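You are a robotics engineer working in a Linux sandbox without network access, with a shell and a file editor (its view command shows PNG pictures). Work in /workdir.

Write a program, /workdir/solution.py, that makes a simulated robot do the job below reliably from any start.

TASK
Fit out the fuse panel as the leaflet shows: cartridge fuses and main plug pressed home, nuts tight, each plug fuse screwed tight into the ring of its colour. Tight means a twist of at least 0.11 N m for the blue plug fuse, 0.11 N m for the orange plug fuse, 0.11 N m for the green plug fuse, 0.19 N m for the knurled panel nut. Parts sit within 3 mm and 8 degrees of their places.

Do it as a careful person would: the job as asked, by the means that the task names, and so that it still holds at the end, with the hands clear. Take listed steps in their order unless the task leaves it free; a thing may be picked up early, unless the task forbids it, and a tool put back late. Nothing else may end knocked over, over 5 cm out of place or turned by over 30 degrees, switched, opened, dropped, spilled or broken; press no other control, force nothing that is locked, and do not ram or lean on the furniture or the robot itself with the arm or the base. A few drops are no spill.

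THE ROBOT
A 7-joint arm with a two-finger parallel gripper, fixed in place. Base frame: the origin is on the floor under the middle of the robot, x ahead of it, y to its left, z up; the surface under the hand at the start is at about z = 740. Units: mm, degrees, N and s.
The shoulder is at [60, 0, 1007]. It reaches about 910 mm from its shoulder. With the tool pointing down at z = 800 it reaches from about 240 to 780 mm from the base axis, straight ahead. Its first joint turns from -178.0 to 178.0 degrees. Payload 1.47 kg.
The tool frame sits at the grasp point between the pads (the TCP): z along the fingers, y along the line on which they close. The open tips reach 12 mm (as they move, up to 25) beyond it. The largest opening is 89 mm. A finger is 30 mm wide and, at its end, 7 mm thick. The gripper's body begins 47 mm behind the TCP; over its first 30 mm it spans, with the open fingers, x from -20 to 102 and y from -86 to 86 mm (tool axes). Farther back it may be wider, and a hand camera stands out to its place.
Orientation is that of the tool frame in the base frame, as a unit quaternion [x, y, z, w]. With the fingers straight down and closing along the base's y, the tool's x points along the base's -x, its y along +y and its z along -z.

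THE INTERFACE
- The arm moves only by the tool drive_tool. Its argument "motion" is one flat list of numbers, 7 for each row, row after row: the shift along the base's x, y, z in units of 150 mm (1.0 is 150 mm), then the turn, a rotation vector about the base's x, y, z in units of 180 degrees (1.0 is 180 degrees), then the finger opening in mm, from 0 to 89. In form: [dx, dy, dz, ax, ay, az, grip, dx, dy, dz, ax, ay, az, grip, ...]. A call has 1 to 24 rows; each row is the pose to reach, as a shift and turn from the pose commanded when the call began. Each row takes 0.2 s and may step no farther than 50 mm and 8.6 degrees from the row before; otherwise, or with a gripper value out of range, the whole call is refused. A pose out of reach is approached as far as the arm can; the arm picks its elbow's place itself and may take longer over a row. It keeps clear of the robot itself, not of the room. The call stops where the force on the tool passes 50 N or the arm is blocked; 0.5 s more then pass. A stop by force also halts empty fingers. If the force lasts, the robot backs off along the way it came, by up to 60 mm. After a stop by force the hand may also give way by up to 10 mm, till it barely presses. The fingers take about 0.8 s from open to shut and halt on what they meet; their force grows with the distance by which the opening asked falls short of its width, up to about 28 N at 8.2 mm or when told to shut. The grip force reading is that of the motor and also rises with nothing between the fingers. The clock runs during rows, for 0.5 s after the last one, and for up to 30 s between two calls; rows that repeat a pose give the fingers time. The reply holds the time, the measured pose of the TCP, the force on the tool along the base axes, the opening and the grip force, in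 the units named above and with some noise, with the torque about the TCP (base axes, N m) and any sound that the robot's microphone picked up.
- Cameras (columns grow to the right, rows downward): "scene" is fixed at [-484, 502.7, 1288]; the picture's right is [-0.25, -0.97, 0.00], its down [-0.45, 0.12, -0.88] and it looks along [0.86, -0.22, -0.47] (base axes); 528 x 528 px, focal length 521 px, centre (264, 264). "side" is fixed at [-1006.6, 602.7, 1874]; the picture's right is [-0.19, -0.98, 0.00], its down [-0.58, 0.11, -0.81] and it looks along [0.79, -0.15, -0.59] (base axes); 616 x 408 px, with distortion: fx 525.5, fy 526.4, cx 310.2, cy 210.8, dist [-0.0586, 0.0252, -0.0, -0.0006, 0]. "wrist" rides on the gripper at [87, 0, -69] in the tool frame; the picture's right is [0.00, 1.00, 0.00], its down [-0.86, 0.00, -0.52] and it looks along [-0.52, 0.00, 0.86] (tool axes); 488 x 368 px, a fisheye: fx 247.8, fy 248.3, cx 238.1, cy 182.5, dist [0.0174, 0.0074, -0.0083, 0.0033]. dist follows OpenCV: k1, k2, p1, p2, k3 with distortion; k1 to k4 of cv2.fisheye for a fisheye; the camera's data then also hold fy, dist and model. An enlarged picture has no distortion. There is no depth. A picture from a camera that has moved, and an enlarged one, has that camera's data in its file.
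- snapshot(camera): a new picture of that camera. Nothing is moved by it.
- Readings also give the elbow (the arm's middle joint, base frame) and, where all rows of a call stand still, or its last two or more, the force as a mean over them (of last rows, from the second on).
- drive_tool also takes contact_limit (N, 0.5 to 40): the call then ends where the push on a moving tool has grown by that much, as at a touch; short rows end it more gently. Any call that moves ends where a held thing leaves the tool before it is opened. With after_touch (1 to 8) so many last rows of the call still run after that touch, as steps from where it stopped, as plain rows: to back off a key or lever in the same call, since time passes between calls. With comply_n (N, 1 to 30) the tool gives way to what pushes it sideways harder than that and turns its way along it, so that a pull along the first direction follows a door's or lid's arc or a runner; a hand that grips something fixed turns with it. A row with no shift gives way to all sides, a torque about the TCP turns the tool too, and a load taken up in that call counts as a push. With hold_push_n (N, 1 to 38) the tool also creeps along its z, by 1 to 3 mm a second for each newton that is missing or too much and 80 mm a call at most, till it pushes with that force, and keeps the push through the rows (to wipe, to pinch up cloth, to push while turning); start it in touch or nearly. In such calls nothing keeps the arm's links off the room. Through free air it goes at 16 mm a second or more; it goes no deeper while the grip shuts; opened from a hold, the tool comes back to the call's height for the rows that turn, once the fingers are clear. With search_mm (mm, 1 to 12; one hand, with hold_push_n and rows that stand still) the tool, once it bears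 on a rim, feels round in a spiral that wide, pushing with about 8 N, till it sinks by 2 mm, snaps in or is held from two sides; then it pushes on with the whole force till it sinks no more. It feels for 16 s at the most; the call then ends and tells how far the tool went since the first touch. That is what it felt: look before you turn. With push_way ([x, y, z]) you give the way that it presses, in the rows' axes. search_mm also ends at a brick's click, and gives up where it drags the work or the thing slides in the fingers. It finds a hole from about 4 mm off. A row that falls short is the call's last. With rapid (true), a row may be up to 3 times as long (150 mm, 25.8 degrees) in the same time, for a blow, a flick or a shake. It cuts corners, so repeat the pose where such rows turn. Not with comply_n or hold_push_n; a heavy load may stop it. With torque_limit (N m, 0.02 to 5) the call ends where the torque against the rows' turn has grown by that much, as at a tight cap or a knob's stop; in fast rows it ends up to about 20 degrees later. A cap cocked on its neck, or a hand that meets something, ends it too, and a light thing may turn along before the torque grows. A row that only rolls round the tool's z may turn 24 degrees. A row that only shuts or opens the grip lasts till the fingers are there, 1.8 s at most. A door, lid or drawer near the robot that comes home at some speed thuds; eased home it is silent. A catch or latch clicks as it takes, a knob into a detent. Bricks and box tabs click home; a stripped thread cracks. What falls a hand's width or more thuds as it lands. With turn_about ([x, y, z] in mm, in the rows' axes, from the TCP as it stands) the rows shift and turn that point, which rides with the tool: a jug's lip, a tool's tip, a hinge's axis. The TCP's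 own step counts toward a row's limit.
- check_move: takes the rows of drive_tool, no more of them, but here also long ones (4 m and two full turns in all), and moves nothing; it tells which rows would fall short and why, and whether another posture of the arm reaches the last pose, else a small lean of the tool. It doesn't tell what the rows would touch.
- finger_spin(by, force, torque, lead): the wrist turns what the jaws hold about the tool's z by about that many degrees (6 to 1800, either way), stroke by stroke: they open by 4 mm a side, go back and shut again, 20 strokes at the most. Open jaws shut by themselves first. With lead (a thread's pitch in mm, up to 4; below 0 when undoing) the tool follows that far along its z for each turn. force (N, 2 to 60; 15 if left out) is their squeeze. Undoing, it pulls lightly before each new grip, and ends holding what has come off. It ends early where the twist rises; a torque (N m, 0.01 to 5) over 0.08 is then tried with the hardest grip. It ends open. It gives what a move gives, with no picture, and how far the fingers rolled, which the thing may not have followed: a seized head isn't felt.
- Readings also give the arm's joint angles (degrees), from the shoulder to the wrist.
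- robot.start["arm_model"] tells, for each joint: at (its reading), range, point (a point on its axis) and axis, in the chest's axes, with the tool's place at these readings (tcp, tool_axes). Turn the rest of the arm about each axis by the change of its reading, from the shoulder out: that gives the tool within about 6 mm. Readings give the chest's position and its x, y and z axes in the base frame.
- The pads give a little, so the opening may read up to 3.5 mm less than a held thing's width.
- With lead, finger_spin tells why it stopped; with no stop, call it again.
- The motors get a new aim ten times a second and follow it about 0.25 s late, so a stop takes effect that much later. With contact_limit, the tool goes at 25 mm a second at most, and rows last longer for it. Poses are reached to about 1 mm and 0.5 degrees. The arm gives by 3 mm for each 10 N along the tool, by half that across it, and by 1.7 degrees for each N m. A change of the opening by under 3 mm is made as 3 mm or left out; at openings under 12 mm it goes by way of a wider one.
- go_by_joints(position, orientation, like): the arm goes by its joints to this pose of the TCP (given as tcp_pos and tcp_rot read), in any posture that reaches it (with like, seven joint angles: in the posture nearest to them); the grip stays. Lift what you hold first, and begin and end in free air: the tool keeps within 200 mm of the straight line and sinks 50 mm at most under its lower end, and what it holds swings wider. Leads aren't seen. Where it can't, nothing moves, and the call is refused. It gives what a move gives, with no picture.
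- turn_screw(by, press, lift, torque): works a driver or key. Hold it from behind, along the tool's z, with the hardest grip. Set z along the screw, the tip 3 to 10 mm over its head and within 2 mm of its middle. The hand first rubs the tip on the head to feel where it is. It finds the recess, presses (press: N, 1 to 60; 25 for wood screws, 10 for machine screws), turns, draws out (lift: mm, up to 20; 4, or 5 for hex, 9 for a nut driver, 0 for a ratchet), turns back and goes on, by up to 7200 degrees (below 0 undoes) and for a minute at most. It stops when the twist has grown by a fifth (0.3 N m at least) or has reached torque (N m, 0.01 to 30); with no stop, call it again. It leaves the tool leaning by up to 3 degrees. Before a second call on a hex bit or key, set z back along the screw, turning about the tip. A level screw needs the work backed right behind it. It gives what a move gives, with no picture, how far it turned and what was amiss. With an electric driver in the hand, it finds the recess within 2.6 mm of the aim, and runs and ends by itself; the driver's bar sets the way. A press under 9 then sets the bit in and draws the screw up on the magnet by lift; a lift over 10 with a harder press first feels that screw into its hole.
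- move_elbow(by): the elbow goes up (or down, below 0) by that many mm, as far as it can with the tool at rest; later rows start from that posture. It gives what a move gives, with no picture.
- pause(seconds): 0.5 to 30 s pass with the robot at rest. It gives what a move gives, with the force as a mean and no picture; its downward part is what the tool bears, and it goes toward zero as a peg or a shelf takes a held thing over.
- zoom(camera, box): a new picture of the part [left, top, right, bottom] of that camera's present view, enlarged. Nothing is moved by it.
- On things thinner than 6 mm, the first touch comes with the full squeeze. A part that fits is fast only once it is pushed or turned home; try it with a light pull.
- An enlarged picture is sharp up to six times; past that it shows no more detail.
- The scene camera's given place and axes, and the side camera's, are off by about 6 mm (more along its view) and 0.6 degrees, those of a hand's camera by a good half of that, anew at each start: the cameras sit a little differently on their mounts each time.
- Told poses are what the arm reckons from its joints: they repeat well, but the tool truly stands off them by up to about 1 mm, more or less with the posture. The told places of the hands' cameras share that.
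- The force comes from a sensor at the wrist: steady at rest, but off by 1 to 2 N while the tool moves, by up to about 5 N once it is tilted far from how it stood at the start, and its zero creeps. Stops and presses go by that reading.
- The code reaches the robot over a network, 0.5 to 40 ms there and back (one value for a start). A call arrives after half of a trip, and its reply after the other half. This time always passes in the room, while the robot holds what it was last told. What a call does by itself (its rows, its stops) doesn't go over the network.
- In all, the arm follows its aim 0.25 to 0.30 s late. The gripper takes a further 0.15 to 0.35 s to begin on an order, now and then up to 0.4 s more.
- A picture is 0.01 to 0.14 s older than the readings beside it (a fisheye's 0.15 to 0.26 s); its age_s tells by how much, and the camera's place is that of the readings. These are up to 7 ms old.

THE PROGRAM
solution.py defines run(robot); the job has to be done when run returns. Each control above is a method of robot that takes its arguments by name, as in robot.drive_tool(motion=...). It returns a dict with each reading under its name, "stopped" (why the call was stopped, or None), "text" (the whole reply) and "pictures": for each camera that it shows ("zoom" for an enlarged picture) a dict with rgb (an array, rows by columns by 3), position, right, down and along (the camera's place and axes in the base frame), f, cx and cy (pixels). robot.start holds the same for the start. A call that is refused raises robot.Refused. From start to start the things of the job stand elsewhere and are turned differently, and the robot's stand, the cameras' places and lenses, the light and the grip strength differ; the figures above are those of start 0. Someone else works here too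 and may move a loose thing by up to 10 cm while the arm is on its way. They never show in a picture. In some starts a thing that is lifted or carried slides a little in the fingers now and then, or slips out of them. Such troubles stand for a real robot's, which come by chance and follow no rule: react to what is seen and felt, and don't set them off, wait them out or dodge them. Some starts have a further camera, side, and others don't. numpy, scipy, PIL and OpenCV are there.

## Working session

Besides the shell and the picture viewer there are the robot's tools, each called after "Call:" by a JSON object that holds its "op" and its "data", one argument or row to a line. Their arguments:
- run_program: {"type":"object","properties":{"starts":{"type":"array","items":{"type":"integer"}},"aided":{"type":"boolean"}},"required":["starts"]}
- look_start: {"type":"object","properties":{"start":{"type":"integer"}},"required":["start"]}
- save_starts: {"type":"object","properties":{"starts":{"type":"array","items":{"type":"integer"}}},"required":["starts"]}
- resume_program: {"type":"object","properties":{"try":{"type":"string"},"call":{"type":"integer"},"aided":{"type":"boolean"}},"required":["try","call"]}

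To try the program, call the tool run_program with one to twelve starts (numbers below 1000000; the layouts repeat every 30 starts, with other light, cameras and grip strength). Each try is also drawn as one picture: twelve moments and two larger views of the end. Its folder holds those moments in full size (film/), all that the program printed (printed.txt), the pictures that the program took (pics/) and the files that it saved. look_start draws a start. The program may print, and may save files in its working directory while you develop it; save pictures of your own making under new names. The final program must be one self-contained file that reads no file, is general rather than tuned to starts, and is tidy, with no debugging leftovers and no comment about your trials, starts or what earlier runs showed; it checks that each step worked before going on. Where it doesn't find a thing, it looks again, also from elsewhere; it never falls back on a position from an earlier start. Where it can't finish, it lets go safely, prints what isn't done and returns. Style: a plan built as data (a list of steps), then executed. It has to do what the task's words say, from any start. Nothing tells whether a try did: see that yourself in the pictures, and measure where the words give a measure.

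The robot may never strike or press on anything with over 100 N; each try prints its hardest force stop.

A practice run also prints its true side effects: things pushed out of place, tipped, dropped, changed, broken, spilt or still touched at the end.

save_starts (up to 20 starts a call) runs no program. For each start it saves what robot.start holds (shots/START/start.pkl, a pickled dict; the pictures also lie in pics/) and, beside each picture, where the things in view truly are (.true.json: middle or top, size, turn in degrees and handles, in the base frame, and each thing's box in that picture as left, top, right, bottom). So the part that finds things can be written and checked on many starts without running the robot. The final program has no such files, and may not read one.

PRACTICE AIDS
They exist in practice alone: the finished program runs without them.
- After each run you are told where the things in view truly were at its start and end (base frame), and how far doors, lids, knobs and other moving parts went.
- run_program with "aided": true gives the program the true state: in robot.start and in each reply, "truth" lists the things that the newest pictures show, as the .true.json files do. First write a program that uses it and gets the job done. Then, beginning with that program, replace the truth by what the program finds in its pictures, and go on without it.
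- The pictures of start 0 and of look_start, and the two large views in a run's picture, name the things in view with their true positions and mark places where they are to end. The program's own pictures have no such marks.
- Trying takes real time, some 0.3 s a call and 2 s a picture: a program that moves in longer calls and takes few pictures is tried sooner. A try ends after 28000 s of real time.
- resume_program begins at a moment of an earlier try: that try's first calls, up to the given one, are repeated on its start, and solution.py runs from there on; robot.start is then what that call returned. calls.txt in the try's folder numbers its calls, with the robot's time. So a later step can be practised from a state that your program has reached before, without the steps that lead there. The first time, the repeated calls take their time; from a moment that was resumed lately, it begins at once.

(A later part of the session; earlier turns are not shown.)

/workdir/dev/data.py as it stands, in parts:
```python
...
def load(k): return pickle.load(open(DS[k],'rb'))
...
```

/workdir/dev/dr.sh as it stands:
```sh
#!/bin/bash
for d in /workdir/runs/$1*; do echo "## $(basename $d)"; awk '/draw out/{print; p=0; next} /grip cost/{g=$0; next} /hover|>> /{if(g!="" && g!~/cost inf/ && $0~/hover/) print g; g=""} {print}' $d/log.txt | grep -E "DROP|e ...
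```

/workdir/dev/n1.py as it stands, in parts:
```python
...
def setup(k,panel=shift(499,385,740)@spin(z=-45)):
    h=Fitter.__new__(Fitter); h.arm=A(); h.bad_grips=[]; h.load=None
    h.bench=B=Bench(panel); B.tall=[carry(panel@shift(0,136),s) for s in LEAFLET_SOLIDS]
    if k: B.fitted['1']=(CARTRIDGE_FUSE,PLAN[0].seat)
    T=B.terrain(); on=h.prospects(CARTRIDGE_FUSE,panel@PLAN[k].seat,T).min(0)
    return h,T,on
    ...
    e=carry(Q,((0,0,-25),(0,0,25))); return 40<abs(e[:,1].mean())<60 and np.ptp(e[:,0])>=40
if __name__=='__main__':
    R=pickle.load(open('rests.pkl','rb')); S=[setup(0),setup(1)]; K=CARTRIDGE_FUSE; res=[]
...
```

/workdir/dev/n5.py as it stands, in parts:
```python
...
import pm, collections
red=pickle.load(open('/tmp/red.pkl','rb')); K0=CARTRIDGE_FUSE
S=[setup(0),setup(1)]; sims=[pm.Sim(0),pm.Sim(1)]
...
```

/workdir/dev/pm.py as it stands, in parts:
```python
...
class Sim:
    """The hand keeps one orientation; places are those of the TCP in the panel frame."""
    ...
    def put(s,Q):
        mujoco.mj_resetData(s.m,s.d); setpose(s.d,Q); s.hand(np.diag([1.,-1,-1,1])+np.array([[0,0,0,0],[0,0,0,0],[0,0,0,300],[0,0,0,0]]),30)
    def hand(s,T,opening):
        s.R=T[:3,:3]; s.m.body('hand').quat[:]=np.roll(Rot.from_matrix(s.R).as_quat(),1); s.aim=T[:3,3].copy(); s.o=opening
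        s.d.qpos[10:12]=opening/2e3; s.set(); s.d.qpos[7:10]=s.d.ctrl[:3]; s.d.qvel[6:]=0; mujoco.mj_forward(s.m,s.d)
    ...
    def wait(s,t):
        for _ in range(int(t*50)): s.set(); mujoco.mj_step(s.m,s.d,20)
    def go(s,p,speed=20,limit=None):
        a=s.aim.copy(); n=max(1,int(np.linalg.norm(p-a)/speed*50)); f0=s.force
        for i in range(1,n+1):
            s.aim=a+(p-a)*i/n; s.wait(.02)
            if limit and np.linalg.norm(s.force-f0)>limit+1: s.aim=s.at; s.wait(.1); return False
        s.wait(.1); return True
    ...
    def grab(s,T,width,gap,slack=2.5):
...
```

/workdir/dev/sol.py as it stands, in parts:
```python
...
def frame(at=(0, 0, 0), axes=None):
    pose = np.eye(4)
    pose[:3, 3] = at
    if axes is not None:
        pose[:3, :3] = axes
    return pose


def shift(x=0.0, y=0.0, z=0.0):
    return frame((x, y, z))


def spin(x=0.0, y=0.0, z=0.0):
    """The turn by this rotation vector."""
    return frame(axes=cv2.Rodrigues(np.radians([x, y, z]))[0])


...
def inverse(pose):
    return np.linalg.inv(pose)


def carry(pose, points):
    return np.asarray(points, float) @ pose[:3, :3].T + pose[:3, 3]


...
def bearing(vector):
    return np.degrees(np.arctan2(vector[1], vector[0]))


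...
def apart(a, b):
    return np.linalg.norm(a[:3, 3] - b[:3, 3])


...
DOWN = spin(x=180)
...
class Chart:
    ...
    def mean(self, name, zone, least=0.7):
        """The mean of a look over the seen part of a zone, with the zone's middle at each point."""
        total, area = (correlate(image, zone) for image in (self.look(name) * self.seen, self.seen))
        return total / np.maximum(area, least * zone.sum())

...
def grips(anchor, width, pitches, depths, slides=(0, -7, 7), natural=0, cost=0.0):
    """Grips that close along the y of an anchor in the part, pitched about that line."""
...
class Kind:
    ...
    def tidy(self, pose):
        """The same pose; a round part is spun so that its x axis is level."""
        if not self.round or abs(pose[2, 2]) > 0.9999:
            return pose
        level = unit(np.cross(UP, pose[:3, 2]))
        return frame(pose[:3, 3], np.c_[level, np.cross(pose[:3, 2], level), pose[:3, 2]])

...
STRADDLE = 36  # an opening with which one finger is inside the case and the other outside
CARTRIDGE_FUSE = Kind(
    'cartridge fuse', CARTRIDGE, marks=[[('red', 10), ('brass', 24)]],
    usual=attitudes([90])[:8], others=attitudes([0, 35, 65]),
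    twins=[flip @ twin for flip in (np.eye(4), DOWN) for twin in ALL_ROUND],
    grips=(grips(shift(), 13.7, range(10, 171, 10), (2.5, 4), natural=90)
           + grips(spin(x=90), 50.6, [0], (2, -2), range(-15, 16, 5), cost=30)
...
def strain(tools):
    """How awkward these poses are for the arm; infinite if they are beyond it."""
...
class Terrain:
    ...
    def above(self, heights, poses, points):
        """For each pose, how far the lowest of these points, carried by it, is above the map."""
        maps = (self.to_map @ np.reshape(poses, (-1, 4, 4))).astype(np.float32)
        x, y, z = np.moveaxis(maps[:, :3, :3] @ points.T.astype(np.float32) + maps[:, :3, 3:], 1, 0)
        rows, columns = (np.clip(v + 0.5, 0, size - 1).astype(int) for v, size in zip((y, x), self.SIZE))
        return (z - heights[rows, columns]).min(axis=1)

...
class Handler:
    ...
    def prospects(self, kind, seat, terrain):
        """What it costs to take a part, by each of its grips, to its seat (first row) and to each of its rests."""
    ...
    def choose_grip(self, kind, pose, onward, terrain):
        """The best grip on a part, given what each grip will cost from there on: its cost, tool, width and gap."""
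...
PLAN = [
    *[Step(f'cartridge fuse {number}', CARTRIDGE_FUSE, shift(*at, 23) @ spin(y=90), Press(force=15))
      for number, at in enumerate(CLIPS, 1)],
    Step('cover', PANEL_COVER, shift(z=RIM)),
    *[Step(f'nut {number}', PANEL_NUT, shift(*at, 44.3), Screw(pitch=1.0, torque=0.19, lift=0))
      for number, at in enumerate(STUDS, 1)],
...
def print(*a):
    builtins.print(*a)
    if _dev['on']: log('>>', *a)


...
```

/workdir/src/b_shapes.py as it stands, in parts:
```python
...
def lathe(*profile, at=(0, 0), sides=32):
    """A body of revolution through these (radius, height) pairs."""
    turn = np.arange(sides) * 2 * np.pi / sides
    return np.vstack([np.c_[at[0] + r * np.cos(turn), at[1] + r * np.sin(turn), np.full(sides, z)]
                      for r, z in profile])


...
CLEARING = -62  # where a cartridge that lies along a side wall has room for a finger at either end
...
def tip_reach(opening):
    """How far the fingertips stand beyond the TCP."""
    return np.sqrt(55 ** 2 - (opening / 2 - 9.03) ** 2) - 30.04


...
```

```bash
cd /workdir; grep -h "grip cost" runs/0[12]*/log.txt | awk '$8=="13.70" && $4>25 && $4!="inf"' | wc -l;  bash dev/dr.sh 024 | head -30
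```

```text
23
## 024_start32
88 TEST DROP at [-110.1 53. 51.9] tilt 90.0 err [176.6 -21.7 31.2] t8
132 examine  0.7 at [-110.5 50. 14. ] tilt 90.1 err [0.2 0.7 0.3] t20
132 draw out 149.2 49.4 [ 0.4 0. -0.9] [-0.9 0. -0.4] [ 12.9 -21.5 30.5]
143 touched [-0.0 0.2 0.3]
149 drawn [ 0.4 0.3 -0.5 ] [-1.2 1. 3.6]
150 >>  1: the  cannot be gripped where it lies
192 examine  0.6 at [-62.4 49.6 13.7] tilt 90.2 err [-0.3 0.8 -0. ] t11
192 grip cost 383.1 onward 150.0 width 50.6 gap 5 pitch 90.0
211 in hand  0.9 [-0.1 0.2 -0.1 -1.0 0. -0.4] held [10.3 0.1 19.9] at [-370.4 -8.6 35.4] tilt 89.1 err [-0.1 0.6 0.6] t11
215 set down at [-370.5 -8.5 7.1] tilt 90.0 err [ -0.1 0.7 -27.7] t11
242 examine  0.9 at [-370.1 -8.6 6.7] tilt 89.3 err [ 0.1 0.5 -0. ] t11
242 grip cost -3.5 onward -4.7 width 13.7 gap 16 pitch 90.0
257 ! ['stopped in row 7: the held thing left the tool; the commanded pose is now the measured one']
257 >>  1: the arm did not get there (stopped in row 7: the held thing left the tool; the commanded pose is now the measured one)
299 examine  0.8 at [-249.8 -56.3 20.4] tilt 90.2 err [ 0.2 -0.5 -0.4] t8
299 grip cost -3.0 onward -4.7 width 13.7 gap 16 pitch 90.0
316 in hand  1.0 [ 0.2 0.4 0.1 -0. -0.3 0.1] held [-0.4 0.4 23.2] at [-96.7 27.1 55.6] tilt 89.7 err [ 0.4 -0. -0.1] t10
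345 >> done:  1
## 024_start33
87 TEST DROP at [-120.5 -51.9 52.1] tilt 90.1 err [ 100.1 -105.5 31.2] t8
132 examine  0.8 at [-120.5 -51.5 13.8] tilt 90.0 err [-0.7 0.2 -0.1] t16
132 draw out 400.0 59.5 [ 0. -0. -1.] [1. 0. 0.] [-18. -21.5 31.2]
143 touched [0.1 0.2 0.1]
149 drawn [0.1 0.0 2.5] [-0.2 0.3 0.3]
150 >>  1: the  cannot be gripped where it lies
190 examine  0.9 at [-98.3 -55.2 13.9] tilt 90.0 err [-0.3 -0.3 -0. ] t34
190 draw out 85.9 37.2 [ 0.5 -0. -0.8] [ 0.8 -0. 0.5] [ -7.0 -21.5 29.9]
202 touched [ 0.2 -0.6 0.4]
206 drawn [-1.0 -1.5 -1.0] [-2.1 2.5 5.5]
```

```bash
cd /workdir/dev; cat > n6.py <<'EOF'
from n1 import *
import pm, collections
K0=CARTRIDGE_FUSE
def corner(depth,cost,alongs=range(-22,23,2),pitches=range(30,91,10)):
    return [g for a in alongs for g in grips(shift(z=a),13.7,pitches,(depth,),(15,),natural=90,cost=cost+abs(a)/2)]
K=replace(K0,grips=K0.grips+corner(3,30,range(-21,22,3))+corner(2,110,range(-21,22,3)))
def pushes(sideways):
    hooks = [(0, -3), *itertools.product((16, 25, 35, 45), (3, 5, 8, 12))]
    for (slope, hook), roll, yaw, side, opening in itertools.product(hooks, (-10, 0, 10), (0, 180), (-1, 1), (0,STRADDLE)):
        if sideways and not slope: continue
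        face = spin(y=-slope) @ shift(z=7) if sideways else spin(x=roll) @ shift(z=7) @ spin(y=-slope)
        touch = face @ shift(15 - hook, side * (opening / 2 + 3.5*(opening>0)))
        yield touch @ spin(z=yaw) @ DOWN @ shift(z=-tip_reach(opening)), opening, abs(roll) + (2000 / slope + 150 / hook if slope else 400)
def pushing_tool(start,way,sideways,T):
    tools,op,cost=map(np.array,zip(*pushes(sideways)))
    for share in np.linspace(0,1,12):
        passing=start@shift(share*way)@tools
        cost+=(strain(passing)+strain(passing@shift(z=-55)))/18
        for o in (0,STRADDLE):
            j=op==o
            cost[j]+=5*(T.room(passing[j],o,T.tight)<.8)+np.where(T.room(passing[j],o,T.bare)<.8,np.inf,0)
    i=np.argmin(cost); return cost[i],start@tools[i],op[i]
CORE=np.vstack([lathe((5,z),sides=8) for z in np.linspace(-23.5,23.5,13)])
def plan(h,T,on,pose,rng):
    panel=h.bench.panel
    ends = carry(inverse(panel) @ pose, ((0, 0, -25), (0, 0, 25)))
    if 40 < abs(ends[:, 1].mean()) < 60 and np.ptp(ends[:, 0]) >= 40:
        way = CLEARING - ends[:, 0].mean()
        start = panel @ shift(*ends[np.argmin(ends[:, 0] * way)]) @ spin(z=180 * (way < 0))
        c,tool,o=pushing_tool(start,abs(way),False,T)
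        if np.isfinite(c): return 'C',c,tool,o,start[:3,0]*abs(way)
    opts=[]
    for turn,at in ((0,-25),(180,25),(90,0),(270,0),(90,18),(90,-18),(270,18),(270,-18)):
        side=turn%180>0
        start=frame(carry(pose,(0,0,at)),spin(z=bearing(pose[:3,2])+turn)[:3,:3])
        ways=np.arange(0,61,4)
        if side and at:
            piv=carry(pose,(0,0,-at)); sg=np.sign(np.cross(start[:3,3]-piv,start[:3,0])[2]); ways=ways[:7]
            places=np.array([shift(*piv)@spin(z=sg*np.degrees(np.arctan2(w,36)))@shift(*-piv)@pose for w in ways])
        else: places=np.array([shift(*w*start[:3,0])@pose for w in ways])
        room=T.above(T.bare,places,CORE)
        n=int(np.argmax(np.r_[room<min(0,room[0])-1,True]))
        for w,p in list(zip(ways,places))[1:n]:
            c,tool,o=pushing_tool(start,w,side,T)
            if not np.isfinite(c): break
            g=h.choose_grip(K,p,on,T)[0]
            opts.append((min(g,900-8*w)+c/2+w/2,'%d/%d/%d/%.0f'%(turn,at,w,g),c,tool,o,start[:3,0]*w))
        if n<=1:
            c,tool,o=pushing_tool(start,10,side,T)
            if np.isfinite(c): opts.append((1000+c/2+rng.uniform(0,300),'blind%d/%d'%(turn,at),c,tool,o,start[:3,0]*10))
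    if opts: return min(opts,key=lambda e:e[0])[1:]
def push(s,tool,o,step):
    B=tool.copy(); B[:3,3]-=30*tool[:3,2]; s.hand(B,o)
    s.go(tool[:3,3]+3*tool[:3,2],15,2.5)
    if np.linalg.norm(s.at-tool[:3,3])<3.5:
        s.go(s.aim-(0,0,.5),10); s.go(s.at+step-(0,0,2),15,9)
    s.go(s.at-30*tool[:3,2],50); s.wait(1.)
if __name__=='__main__':
    red=pickle.load(open('/tmp/red.pkl','rb')); S=[setup(0),setup(1)]; sims=[pm.Sim(0),pm.Sim(1)]; part=int(sys.argv[1])
    ON=[h.prospects(K,h.bench.panel@PLAN[k].seat,T).min(0) for k,(h,T,_) in enumerate(S)]
    for n,(k,Q) in enumerate(red):
        if n%2!=part: continue
        rng=np.random.default_rng(n); h,T,_=S[k]; on=ON[k]; P=h.bench.panel; s=sims[k]; s.put(Q); out=[]; h.bad_grips=[]; t0=time.time()
        for attempt in range(6):
            pose=K.tidy(P@shift(*rng.normal(0,.5,3))@s.part)
            c,tool,w,g=h.choose_grip(K,pose,on,T); E=inverse(P)@shift(*rng.normal(0,.4,3))
            if np.isfinite(c):
                h.bad_grips.append(tool); r=s.grab(E@tool,w,g); out.append('%s%.0f'%(r,c))
                if r=='ok': break
                s.wait(1)
            else:
                p=plan(h,T,on,pose,rng)
                if p is None: out.append('none'); break
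                b=s.part; push(s,E@p[2],p[3],P[:3,:3].T@p[4]); out.append('<%s c%.0f o%d moved %.0f>'%(p[0],p[1],p[3],apart(b,s.part)))
        print(n,k,Q[:3,3].round(),'%.0f'%bearing(Q[:3,2]),*out,'%.0fs'%(time.time()-t0),flush=True)
EOF
export OMP_NUM_THREADS=1; (timeout 570 python3 n6.py 0 > /tmp/a0 2>&1 & timeout 570 python3 n6.py 1 > /tmp/a1 2>&1; wait); cat /tmp/a0 /tmp/a1 | sort -n | cut -c1-260
```

```text
0 1 [-90. -27.  17.] 89 ok509 1s
1 0 [-124.    7.   17.] -33 <90/18/4/520 c101 o0 moved 1> stuck459 ok191 3s
2 1 [-138.  -34.   14.] -80 <270/18/4/inf c95 o36 moved 2> <90/18/4/inf c202 o36 moved 2> <270/18/4/inf c95 o36 moved 2> <blind90/18 c187 o36 moved 3> <270/18/8/inf c84 o36 moved 3> <180/25/4/inf c400 o36 moved 3> 12s
3 1 [-105.  -40.   17.] 44 ok522 1s
4 1 [-100.  -37.   19.] 34 ok276 1s
5 1 [-94. -23.  17.] -73 <270/18/12/262 c120 o0 moved 0> ok349 11s
6 1 [-89. -28.  17.] 90 <90/0/12/281 c127 o0 moved 0> <90/0/8/294 c123 o0 moved 0> <90/0/8/294 c122 o0 moved 5> ok293 42s
7 1 [-91. -25.  17.] 98 ok293 1s
8 0 [-90.  26.  17.] -92 met425 ok525 1s
9 0 [-106.   10.   17.] -128 <90/18/24/72 c197 o0 moved 1> <90/18/20/72 c151 o0 moved 8> ok317 24s
10 0 [-92.  37.  17.] 75 <180/25/24/96 c405 o0 moved 22> ok98 16s
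11 1 [-103.    9.   17.] -0 <270/0/20/260 c167 o0 moved 10> <270/0/8/264 c144 o0 moved 4> ok375 34s
12 1 [-136.  -31.   22.] 74 <90/18/4/inf c83 o0 moved 7> <180/25/4/inf c400 o36 moved 4> <0/-25/4/inf c400 o36 moved 3> <blind0/-25 c400 o36 moved 1> <180/25/4/inf c400 o36 moved 3> <blind0/-25 c400 o36 moved 3> 10s
13 0 [-118.    1.   17.] -38 <90/18/8/245 c101 o0 moved 0> <90/18/12/282 c109 o0 moved 0> <90/18/12/279 c101 o0 moved 0> <90/18/8/288 c101 o0 moved 2> met437 ok349 24s
14 0 [-99.  32.  17.] -61 <0/-25/8/266 c400 o0 moved 7> ok209 13s
15 0 [-91.  30.  17.] 78 ok465 1s
16 0 [-116.   -0.   17.] -37 met549 <90/18/16/302 c109 o0 moved 0> met519 ok569 10s
17 1 [-91. -28.  17.] -76 <270/18/8/293 c92 o36 moved 4> <90/-18/8/441 c103 o0 moved 4> <270/18/8/293 c92 o36 moved 4> <180/25/8/318 c160 o0 moved 8> met395 met500 58s
18 1 [-101.  -16.   20.] -35 met293 met267 ok325 2s
19 1 [-94.   8.  17.] -0 <270/0/16/304 c166 o0 moved 8> <270/0/8/262 c144 o0 moved 5> ok412 23s
20 0 [-96.  33.  17.] -71 <0/-25/12/247 c400 o0 moved 10> <270/0/8/165 c126 o0 moved 5> ok270 29s
21 1 [-102.  -14.   20.] -34 stuck310 ok302 2s
22 0 [-131.   15.   30.] -60 ok243 1s
23 0 [-91.  37.  17.] 59 <180/25/16/224 c419 o0 moved 12> ok259 11s
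24 0 [-89.  28.  17.] -90 <270/-18/24/238 c92 o36 moved 0> ok558 22s
25 0 [-94.  29.  17.] 63 <180/25/8/119 c248 o0 moved 7> ok238 15s
26 1 [-91. -24.  17.] -81 ok293 1s
27 0 [-124.    7.   17.] -34 met511 <90/18/4/inf c109 o0 moved 0> <90/18/8/384 c109 o0 moved 0> <90/18/4/533 c101 o0 moved 1> <blind180/25 c76 o0 moved 0> <90/18/4/549 c101 o0 moved 1> 12s
28 0 [-102.   15.   20.] 35 width264 ok319 2s
29 1 [-135.  -30.   25.] -68 ok399 1s
30 0 [-101.   26.   17.] -77 ok380 1s
31 0 [-94.  26.  17.] 82 ok315 1s
32 1 [-137.  -29.   26.] -71 ok485 0s
33 0 [-98.  35.  17.] 114 <180/25/12/214 c400 o0 moved 11> <90/0/8/168 c131 o0 moved 4> ok269 29s
34 1 [-96. -29.  17.] 67 <0/-25/12/264 c198 o0 moved 10> <90/18/16/249 c133 o36 moved 0> <90/18/16/274 c131 o0 moved 0> <90/18/12/275 c126 o36 moved 5> <90/18/16/222 c103 o0 moved 8> ok276 83s
35 1 [-136.  -29.   26.] -68 ok398 0s
36 1 [-92. -30.  17.] 89 ok390 1s
37 1 [-101.  -16.   20.] -43 ok305 1s
38 1 [-92. -17.  20.] 41 ok297 1s
39 1 [-100.  -36.   17.] 67 <270/-18/8/517 c107 o36 moved 2> <90/18/12/392 c103 o0 moved 4> ok367 33s
40 1 [-92. -40.  18.] 131 met471 <90/18/4/inf c112 o0 moved 1> <270/18/8/inf c121 o0 moved 1> <0/-25/16/440 c424 o0 moved 13> <0/-25/8/264 c153 o0 moved 0> <270/18/12/319 c121 o0 moved 0> 50s
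```

```bash
cd /workdir/dev; python3 - <<'EOF'
s=open('n6.py').read()
a=s.index('def pushes'); b=s.index('def pushing_tool')
s=s[:a]+'''import os
V=os.environ.get('V','')
def pushes(sideways):
    rubs=[(0,h) for h in (-3,-12,-20)] if not sideways else [(0,h) for h in (10,15,20,25)]
    hooks = rubs+([] if sideways else list(itertools.product((16, 25, 35, 45), (3, 5, 8, 12))))
    for (slope, hook), roll, yaw, (side, opening) in itertools.product(hooks, (-10, 0, 10), (0, 180), ((0,0),(-1,STRADDLE),(1,STRADDLE))):
        touch = spin(x=roll) @ shift(z=7) @ spin(y=-slope) @ shift(15 - hook, side * (opening / 2 + 3.5))
        yield touch @ spin(z=yaw) @ DOWN @ shift(z=-tip_reach(opening)), opening, abs(roll) + (2000 / slope + 150 / hook if slope else 100 if sideways else 300)
    if sideways:
        for yaw,roll,off in itertools.product((90,270),(-20,0,20),(-10,0,10)):
            yield spin(x=roll)@shift(-4,off,7)@spin(z=yaw)@DOWN@shift(z=-tip_reach(0)),0,abs(roll)+abs(off)+130
'''+s[b:]
s=s.replace("c,tool,o=pushing_tool(start,w,side,T)","c,tool,o=pushing_tool(start,w*(1+side),side,T)").replace("c,tool,o,start[:3,0]*w))","c,tool,o,start[:3,0]*w*(1+side)))")
s=s.replace("min(g,900-8*w)+c/2+w/2,","min(g,900-8*w)+c/2+w/2+pen,").replace("        ways=np.arange(0,61,4)","        ways=np.arange(0,61 if not side else 17,4); pen=200*sum(apart(start,t)<8 and t[:3,0]@start[:3,0]>.7 for t in h.tried); starts[turn,at]=start")
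s=s.replace("    opts=[]\n","    opts=[]; starts={}\n").replace("1000+c/2+rng.uniform(0,300),'blind%d/%d'","1000+c/2+pen,'%d/%d/blind'")
s=s.replace("    if opts: return min(opts,key=lambda e:e[0])[1:]","    if opts:\n        b=min(opts,key=lambda e:e[0])[1:]; h.tried.append(starts[tuple(map(int,b[0].split('/')[:2]))]); return b")
s=s.replace("h.bad_grips=[];","h.bad_grips=[]; h.tried=[];").replace("range(6):","range(8):")
s=s.replace("(270,18),(270,-18)):","(270,18),(270,-18))[:4 if 'n' in V else 8]:")
s=s.replace("    for n,(k,Q) in enumerate(red):\n        if n%2!=part: continue","    for n,(k,Q) in list(enumerate(red))[part::2]:\n        if n in (0,3,4,7,15,22,26,29,30,31,32,35,36,37,38): continue")
open('n6.py','w').write(s)
EOF
export OMP_NUM_THREADS=1; (V=n timeout 570 python3 n6.py 0 > /tmp/a0 2>&1 & V=n timeout 570 python3 n6.py 1 > /tmp/a1 2>&1; wait); cat /tmp/a0 /tmp/a1 | sort -n | cut -c1-300
```

```text
             ~~~~~~~~~~~~^^^^^^^^^^^^^^^^^
             ~~~~~~~~~~~~^^^^^^^^^^^^^^^^^^^^^^^^^
    c,tool,o=pushing_tool(start,10,side,T)
    c,tool,o=pushing_tool(start,w*(1+side),side,T)
    cost+=(strain(passing)+strain(passing@shift(z=-55)))/18
    cost+=(strain(passing)+strain(passing@shift(z=-55)))/18
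    p=plan(h,T,on,pose,rng)
    p=plan(h,T,on,pose,rng)
  File "/workdir/dev/n6.py", line 22, in pushing_tool
  File "/workdir/dev/n6.py", line 22, in pushing_tool
  File "/workdir/dev/n6.py", line 48, in plan
  File "/workdir/dev/n6.py", line 53, in plan
  File "/workdir/dev/n6.py", line 77, in <module>
  File "/workdir/dev/n6.py", line 77, in <module>
Traceback (most recent call last):
Traceback (most recent call last):
numpy._core._exceptions._UFuncOutputCastingError: Cannot cast ufunc 'add' output from dtype('float64') to dtype('int64') with casting rule 'same_kind'
numpy._core._exceptions._UFuncOutputCastingError: Cannot cast ufunc 'add' output from dtype('float64') to dtype('int64') with casting rule 'same_kind'
```

```bash
cd /workdir/dev; sed -i 's/zip(\*pushes(sideways)))/zip(*pushes(sideways))); cost=cost*1./' n6.py
export OMP_NUM_THREADS=1; (V=n timeout 570 python3 n6.py 0 > /tmp/a0 2>&1 & V=n timeout 570 python3 n6.py 1 > /tmp/a1 2>&1; wait); cat /tmp/a0 /tmp/a1 | sort -n | cut -c1-300
```

```text
1 0 [-124.    7.   17.] -33 <180/25/blind c76 o0 moved 0> <180/25/blind c76 o0 moved 0> <180/25/blind c81 o36 moved 0> <180/25/blind c75 o0 moved 0> <180/25/blind c86 o36 moved 0> <180/25/blind c86 o36 moved 0> <180/25/blind c86 o36 moved 0> <180/25/blind c91 o36 moved 0> 8s
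2 1 [-138.  -34.   14.] -80 <0/-25/4/inf c300 o36 moved 3> <180/25/blind c300 o36 moved 5> <0/-25/4/inf c300 o36 moved 3> <180/25/4/inf c300 o36 moved 3> <0/-25/4/inf c300 o36 moved 3> <180/25/4/inf c300 o36 moved 3> <0/-25/4/inf c300 o36 moved 3> <180/25/4/inf c300 o36 moved 3> 11s
5 1 [-94. -23.  17.] -73 <180/25/8/302 c117 o0 moved 8> ok300 7s
6 1 [-89. -28.  17.] 90 <90/0/8/298 c161 o0 moved 0> met537 <90/0/8/332 c135 o0 moved 0> <180/25/4/568 c144 o0 moved 4> ok489 19s
8 0 [-90.  26.  17.] -92 met425 ok525 1s
9 0 [-106.   10.   17.] -128 <180/25/4/inf c116 o36 moved 0> <90/0/4/555 c124 o36 moved 2> met523 <90/0/4/555 c124 o36 moved 1> met553 <270/0/4/inf c124 o36 moved 2> <180/25/20/111 c314 o0 moved 12> <180/25/4/208 c90 o0 moved 0> 32s
10 0 [-92.  37.  17.] 75 <180/25/24/96 c300 o0 moved 22> ok95 7s
11 1 [-103.    9.   17.] -0 <0/-25/12/inf c150 o36 moved 11> <270/0/16/259 c105 o0 moved 15> ok261 13s
12 1 [-136.  -31.   22.] 74 <270/0/blind c105 o36 moved 9> <0/-25/blind c300 o36 moved 0> <180/25/4/inf c300 o36 moved 3> <0/-25/blind c300 o36 moved 3> <180/25/blind c300 o36 moved 6> <0/-25/4/inf c300 o36 moved 3> <180/25/blind c300 o36 moved 3> <0/-25/4/inf c300 o36 moved 3> 11s
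13 0 [-118.    1.   17.] -38 <0/-25/12/442 c300 o0 moved 11> <0/-25/4/444 c300 o0 moved 3> ok442 13s
14 0 [-99.  32.  17.] -61 <0/-25/8/266 c300 o0 moved 7> ok258 8s
16 0 [-116.   -0.   17.] -37 met549 <0/-25/12/488 c305 o0 moved 11> ok485 8s
17 1 [-91. -28.  17.] -76 <180/25/12/315 c150 o0 moved 11> ok315 7s
18 1 [-101.  -16.   20.] -35 met293 met267 ok325 3s
19 1 [-94.   8.  17.] -0 <180/25/12/inf c313 o36 moved 10> <0/-25/12/inf c155 o36 moved 12> <270/0/16/256 c105 o0 moved 15> ok306 16s
20 0 [-96.  33.  17.] -71 <0/-25/12/247 c300 o0 moved 10> <270/0/8/121 c150 o0 moved 0> <270/0/8/122 c150 o0 moved 0> <0/-25/4/268 c300 o0 moved 3> ok386 27s
21 1 [-102.  -14.   20.] -34 stuck310 ok302 2s
23 0 [-91.  37.  17.] 59 <180/25/16/224 c305 o0 moved 13> ok120 8s
24 0 [-89.  28.  17.] -90 <0/-25/16/82 c315 o0 moved 14> ok82 12s
25 0 [-94.  29.  17.] 63 <180/25/8/119 c248 o0 moved 7> ok113 8s
27 0 [-124.    7.   17.] -34 met511 <180/25/blind c81 o0 moved 0> <180/25/blind c75 o0 moved 0> <180/25/blind c81 o36 moved 0> <180/25/blind c91 o0 moved 0> <180/25/blind c86 o36 moved 0> <180/25/blind c86 o36 moved 1> <180/25/blind c86 o36 moved 0> 8s
28 0 [-102.   15.   20.] 35 width264 ok319 2s
33 0 [-98.  35.  17.] 114 <180/25/12/214 c300 o0 moved 11> <90/0/8/116 c160 o0 moved 4> ok224 15s
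34 1 [-96. -29.  17.] 67 <0/-25/12/264 c198 o0 moved 10> <180/25/20/inf c174 o0 moved 18> <0/-25/32/inf c314 o0 moved 29> <90/0/12/419 c179 o0 moved 0> <180/25/8/569 c300 o0 moved 7> <180/25/4/265 c217 o0 moved 4> <0/-25/12/inf c100 o0 moved 11> <270/0/4/inf c145 o0 moved 1> 67s
39 1 [-100.  -36.   17.] 67 <0/-25/28/inf c300 o0 moved 26> <180/25/28/inf c300 o0 moved 25> <90/0/4/536 c129 o0 moved 2> <180/25/4/inf c119 o0 moved 4> <0/-25/32/inf c317 o0 moved 29> <90/0/8/462 c119 o36 moved 4> <0/-25/4/549 c105 o0 moved 3> <270/0/4/inf c115 o0 moved 2> 63s
40 1 [-92. -40.  18.] 131 met471 <180/25/4/inf c135 o36 moved 2> <0/-25/4/inf c300 o0 moved 1> <0/-25/12/459 c310 o0 moved 2> <90/0/blind c140 o0 moved 0> <180/25/4/inf c133 o0 moved 0> <0/-25/12/452 c310 o0 moved 8> <0/-25/24/inf c209 o0 moved 19> 46s
```

```bash
cd /workdir/dev; python3 - <<'EOF'
s=open('n6.py').read()
a=s.index('def pushes'); b=s.index('def push(')
s=s[:a]+'''@cache
def pushes(sideways):
    hooks = ([(0, h) for h in (10, 18, 25)] if sideways else
             [(0, h) for h in (-3, -15, -27)] + list(itertools.product((16, 25, 35, 45), (3, 5, 8, 12))))
    out=[]
    for (slope, hook), roll, yaw, (side, opening) in itertools.product(hooks, (-10, 0, 10), (0, 180), ((0,0),(-1,STRADDLE),(1,STRADDLE))):
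        touch = spin(x=roll) @ shift(z=7) @ spin(y=-slope) @ shift(15 - hook, side * (opening / 2 + 3.5))
        out.append((touch @ spin(z=yaw) @ DOWN @ shift(z=-tip_reach(opening)), opening, abs(roll) + (2000 / slope + 150 / hook if slope else 100. if sideways else 300.)))
    return list(map(np.array,zip(*out)))
CORE=np.vstack([lathe((5,z),sides=8) for z in np.linspace(-23.5,23.5,13)])
def plan(h,T,on,pose,rng):
    panel=h.bench.panel; opts=[]
    ends = carry(inverse(panel) @ pose, ((0, 0, -25), (0, 0, 25)))
    chan=40 < abs(ends[:, 1].mean()) < 60 and np.ptp(ends[:, 0]) >= 40
    goal=carry(panel,(CLEARING,ends[:,1].mean(),0) if chan else (-96.6,0,0))
    for turn,at in ((0,-25),(180,25),(90,0),(270,0)):
        side=at==0
        start=frame(carry(pose,(0,0,at)),spin(z=bearing(pose[:3,2])+turn)[:3,:3])
        pen=150*sum(apart(start,t)<8 and t[:3,0]@start[:3,0]>.7 for t in h.tried)
        tools,op,cost=pushes(side); cost=cost.copy(); first=T.above(T.bare,pose,CORE)[0]; last=600
        for w in range(0,17 if side else 61,4):
            passing=start@shift(w*(1+side))@tools
            cost+=np.where(np.isfinite(strain(passing)+strain(passing@shift(z=-55))),0,np.inf)
            for o in (0,STRADDLE):
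                j=op==o
                cost[j]+=8*(T.room(passing[j],o,T.tight)<.8)+np.where(T.room(passing[j],o,T.bare)<.8,np.inf,0)
            place=shift(*w*start[:3,0])@pose
            blocked=T.above(T.bare,place,CORE)[0]<min(0,first)-1
            if np.isinf(cost.min()) or (blocked and w>8): break
            if w<8: continue
            g=600 if blocked else min(600,h.choose_grip(K,place,on,T)[0]); i=np.argmin(cost+strain(passing))
            opts.append(((g+last)/2+cost[i]/2+pen+100*blocked+6*np.hypot(*(place[:3,3]-goal)[:2]),'%d/%d/%.0f'%(turn,w,g),cost[i],start@tools[i],op[i],start[:3,0]*w*(1+side),start)); last=g
    if opts:
        b=min(opts,key=lambda e:e[0])[1:]; h.tried.append(b[-1]); return b
'''+s[b:]
open('n6.py','w').write(s)
EOF
export OMP_NUM_THREADS=1; (V=n timeout 570 python3 n6.py 0 > /tmp/a0 2>&1 & V=n timeout 570 python3 n6.py 1 > /tmp/a1 2>&1; wait); cat /tmp/a0 /tmp/a1 | sort -n | cut -c1-300
```

```text
1 0 [-124.    7.   17.] -33 <0/20/340 c316 o0 moved 17> lost445 met577 <90/8/600 c108 o0 moved 1> <180/8/600 c84 o0 moved 7> ok630 12s
2 1 [-138.  -34.   14.] -80 <180/8/600 c300 o36 moved 2> <0/8/600 c300 o36 moved 5> <180/8/600 c300 o36 moved 5> <0/8/600 c300 o36 moved 5> <180/8/600 c300 o36 moved 5> <0/8/600 c300 o36 moved 5> <180/8/600 c300 o36 moved 5> <0/8/600 c300 o36 moved 5> 6s
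5 1 [-94. -23.  17.] -73 <180/16/311 c110 o0 moved 16> ok309 4s
6 1 [-89. -28.  17.] 90 <0/20/600 c130 o0 moved 7> met525 ok483 5s
8 0 [-90.  26.  17.] -92 met425 ok525 1s
9 0 [-106.   10.   17.] -128 <180/8/600 c110 o36 moved 0> <90/8/600 c118 o0 moved 2> met524 <0/8/600 c128 o36 moved 4> met574 <90/8/600 c116 o0 moved 4> lost545 met649 9s
10 0 [-92.  37.  17.] 75 <180/24/96 c300 o0 moved 22> ok96 5s
11 1 [-103.    9.   17.] -0 <0/8/600 c105 o36 moved 8> <270/16/259 c108 o0 moved 15> ok306 8s
12 1 [-136.  -31.   22.] 74 <270/8/600 c108 o36 moved 9> <0/8/600 c300 o36 moved 0> <180/8/600 c300 o36 moved 6> <0/8/600 c300 o36 moved 6> <180/8/600 c300 o36 moved 6> <0/8/600 c300 o36 moved 6> <180/8/600 c300 o36 moved 6> <0/8/600 c300 o36 moved 6> 6s
13 0 [-118.    1.   17.] -38 <0/8/467 c308 o0 moved 7> <180/8/600 c84 o0 moved 9> <180/8/600 c57 o0 moved 0> <0/12/462 c318 o36 moved 8> <90/8/600 c108 o0 moved 5> ok298 17s
14 0 [-99.  32.  17.] -61 <0/12/600 c300 o0 moved 10> ok264 5s
16 0 [-116.   -0.   17.] -37 met549 <0/12/488 c318 o36 moved 10> ok485 6s
17 1 [-91. -28.  17.] -76 <180/20/312 c148 o0 moved 20> ok299 5s
18 1 [-101.  -16.   20.] -35 met293 met267 ok325 3s
19 1 [-94.   8.  17.] -0 <180/8/600 c310 o36 moved 7> <270/16/259 c108 o0 moved 14> ok327 8s
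20 0 [-96.  33.  17.] -71 <0/16/262 c300 o0 moved 14> ok267 5s
21 1 [-102.  -14.   20.] -34 stuck310 ok302 2s
23 0 [-91.  37.  17.] 59 <180/16/224 c300 o0 moved 13> ok120 6s
24 0 [-89.  28.  17.] -90 <0/28/82 c310 o0 moved 19> ok82 9s
25 0 [-94.  29.  17.] 63 <180/12/213 c201 o0 moved 8> ok113 5s
27 0 [-124.    7.   17.] -34 met511 <0/20/418 c316 o0 moved 17> met466 ok504 6s
28 0 [-102.   15.   20.] 35 width264 ok319 2s
33 0 [-98.  35.  17.] 114 <180/16/272 c300 o0 moved 14> ok250 5s
34 1 [-96. -29.  17.] 67 <0/16/554 c193 o0 moved 14> <90/8/497 c108 o0 moved 0> <0/8/600 c63 o0 moved 0> <90/8/460 c118 o0 moved 1> <180/8/302 c193 o0 moved 7> <180/8/600 c126 o0 moved 0> <180/8/600 c110 o0 moved 8> <0/20/600 c193 o0 moved 8> 40s
39 1 [-100.  -36.   17.] 67 <0/28/600 c300 o0 moved 25> <90/8/513 c100 o0 moved 7> ok401 11s
40 1 [-92. -40.  18.] 131 met471 <0/8/600 c308 o0 moved 3> <0/32/600 c316 o0 moved 28> <180/12/266 c300 o0 moved 11> <0/16/600 c87 o0 moved 13> <270/8/523 c126 o0 moved 3> ok595 27s
```

```bash
cd /workdir; wc -l src/*; cat dev/drops.json; ls runs | tail -15; cat dev/n6.py
```

```text
    94 src/a_geometry.py
   161 src/b_shapes.py
   388 src/c_vision.py
   155 src/d_parts.py
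   267 src/e_motion.py
   162 src/f_bench.py
   497 src/g_handling.py
   324 src/h_fitting.py
   120 src/z_dev.py
  2168 total
{}
027_start71
027_start72
027_start73
027_start74
027_start75
028_start30
028_start31
028_start32
028_start33
028_start34
028_start35
028_start76
028_start77
028_start78
028_start79
from n1 import *
import pm, collections
K0=CARTRIDGE_FUSE
def corner(depth,cost,alongs=range(-22,23,2),pitches=range(30,91,10)):
    return [g for a in alongs for g in grips(shift(z=a),13.7,pitches,(depth,),(15,),natural=90,cost=cost+abs(a)/2)]
K=replace(K0,grips=K0.grips+corner(3,30,range(-21,22,3))+corner(2,110,range(-21,22,3)))
import os
V=os.environ.get('V','')
@cache
def pushes(sideways):
    hooks = ([(0, h) for h in (10, 18, 25)] if sideways else
             [(0, h) for h in (-3, -15, -27)] + list(itertools.product((16, 25, 35, 45), (3, 5, 8, 12))))
    out=[]
    for (slope, hook), roll, yaw, (side, opening) in itertools.product(hooks, (-10, 0, 10), (0, 180), ((0,0),(-1,STRADDLE),(1,STRADDLE))):
        touch = spin(x=roll) @ shift(z=7) @ spin(y=-slope) @ shift(15 - hook, side * (opening / 2 + 3.5))
        out.append((touch @ spin(z=yaw) @ DOWN @ shift(z=-tip_reach(opening)), opening, abs(roll) + (2000 / slope + 150 / hook if slope else 100. if sideways else 300.)))
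    return list(map(np.array,zip(*out)))
CORE=np.vstack([lathe((5,z),sides=8) for z in np.linspace(-23.5,23.5,13)])
def plan(h,T,on,pose,rng):
    panel=h.bench.panel; opts=[]
    ends = carry(inverse(panel) @ pose, ((0, 0, -25), (0, 0, 25)))
    chan=40 < abs(ends[:, 1].mean()) < 60 and np.ptp(ends[:, 0]) >= 40
    goal=carry(panel,(CLEARING,ends[:,1].mean(),0) if chan else (-96.6,0,0))
    for turn,at in ((0,-25),(180,25),(90,0),(270,0)):
        side=at==0
        start=frame(carry(pose,(0,0,at)),spin(z=bearing(pose[:3,2])+turn)[:3,:3])
        pen=150*sum(apart(start,t)<8 and t[:3,0]@start[:3,0]>.7 for t in h.tried)
        tools,op,cost=pushes(side); cost=cost.copy(); first=T.above(T.bare,pose,CORE)[0]; last=600
        for w in range(0,17 if side else 61,4):
            passing=start@shift(w*(1+side))@tools
            cost+=np.where(np.isfinite(strain(passing)+strain(passing@shift(z=-55))),0,np.inf)
            for o in (0,STRADDLE):
                j=op==o
                cost[j]+=8*(T.room(passing[j],o,T.tight)<.8)+np.where(T.room(passing[j],o,T.bare)<.8,np.inf,0)
            place=shift(*w*start[:3,0])@pose
            blocked=T.above(T.bare,place,CORE)[0]<min(0,first)-1
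            if np.isinf(cost.min()) or (blocked and w>8): break
            if w<8: continue
            g=600 if blocked else min(600,h.choose_grip(K,place,on,T)[0]); i=np.argmin(cost+strain(passing))
            opts.append(((g+last)/2+cost[i]/2+pen+100*blocked+6*np.hypot(*(place[:3,3]-goal)[:2]),'%d/%d/%.0f'%(turn,w,g),cost[i],start@tools[i],op[i],start[:3,0]*w*(1+side),start)); last=g
    if opts:
        b=min(opts,key=lambda e:e[0])[1:]; h.tried.append(b[-1]); return b
def push(s,tool,o,step):
    B=tool.copy(); B[:3,3]-=30*tool[:3,2]; s.hand(B,o)
    s.go(tool[:3,3]+3*tool[:3,2],15,2.5)
    if np.linalg.norm(s.at-tool[:3,3])<3.5:
        s.go(s.aim-(0,0,.5),10); s.go(s.at+step-(0,0,2),15,9)
    s.go(s.at-30*tool[:3,2],50); s.wait(1.)
if __name__=='__main__':
    red=pickle.load(open('/tmp/red.pkl','rb')); S=[setup(0),setup(1)]; sims=[pm.Sim(0),pm.Sim(1)]; part=int(sys.argv[1])
    ON=[h.prospects(K,h.bench.panel@PLAN[k].seat,T).min(0) for k,(h,T,_) in enumerate(S)]
    for n,(k,Q) in list(enumerate(red))[part::2]:
        if n in (0,3,4,7,15,22,26,29,30,31,32,35,36,37,38): continue
        rng=np.random.default_rng(n); h,T,_=S[k]; on=ON[k]; P=h.bench.panel; s=sims[k]; s.put(Q); out=[]; h.bad_grips=[]; h.tried=[]; t0=time.time()
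        for attempt in range(8):
            pose=K.tidy(P@shift(*rng.normal(0,.5,3))@s.part)
            c,tool,w,g=h.choose_grip(K,pose,on,T); E=inverse(P)@shift(*rng.normal(0,.4,3))
            if np.isfinite(c):
                h.bad_grips.append(tool); r=s.grab(E@tool,w,g); out.append('%s%.0f'%(r,c))
                if r=='ok': break
                s.wait(1)
            else:
                p=plan(h,T,on,pose,rng)
                if p is None: out.append('none'); break
                b=s.part; push(s,E@p[2],p[3],P[:3,:3].T@p[4]); out.append('<%s c%.0f o%d moved %.0f>'%(p[0],p[1],p[3],apart(b,s.part)))
        print(n,k,Q[:3,3].round(),'%.0f'%bearing(Q[:3,2]),*out,'%.0fs'%(time.time()-t0),flush=True)
```

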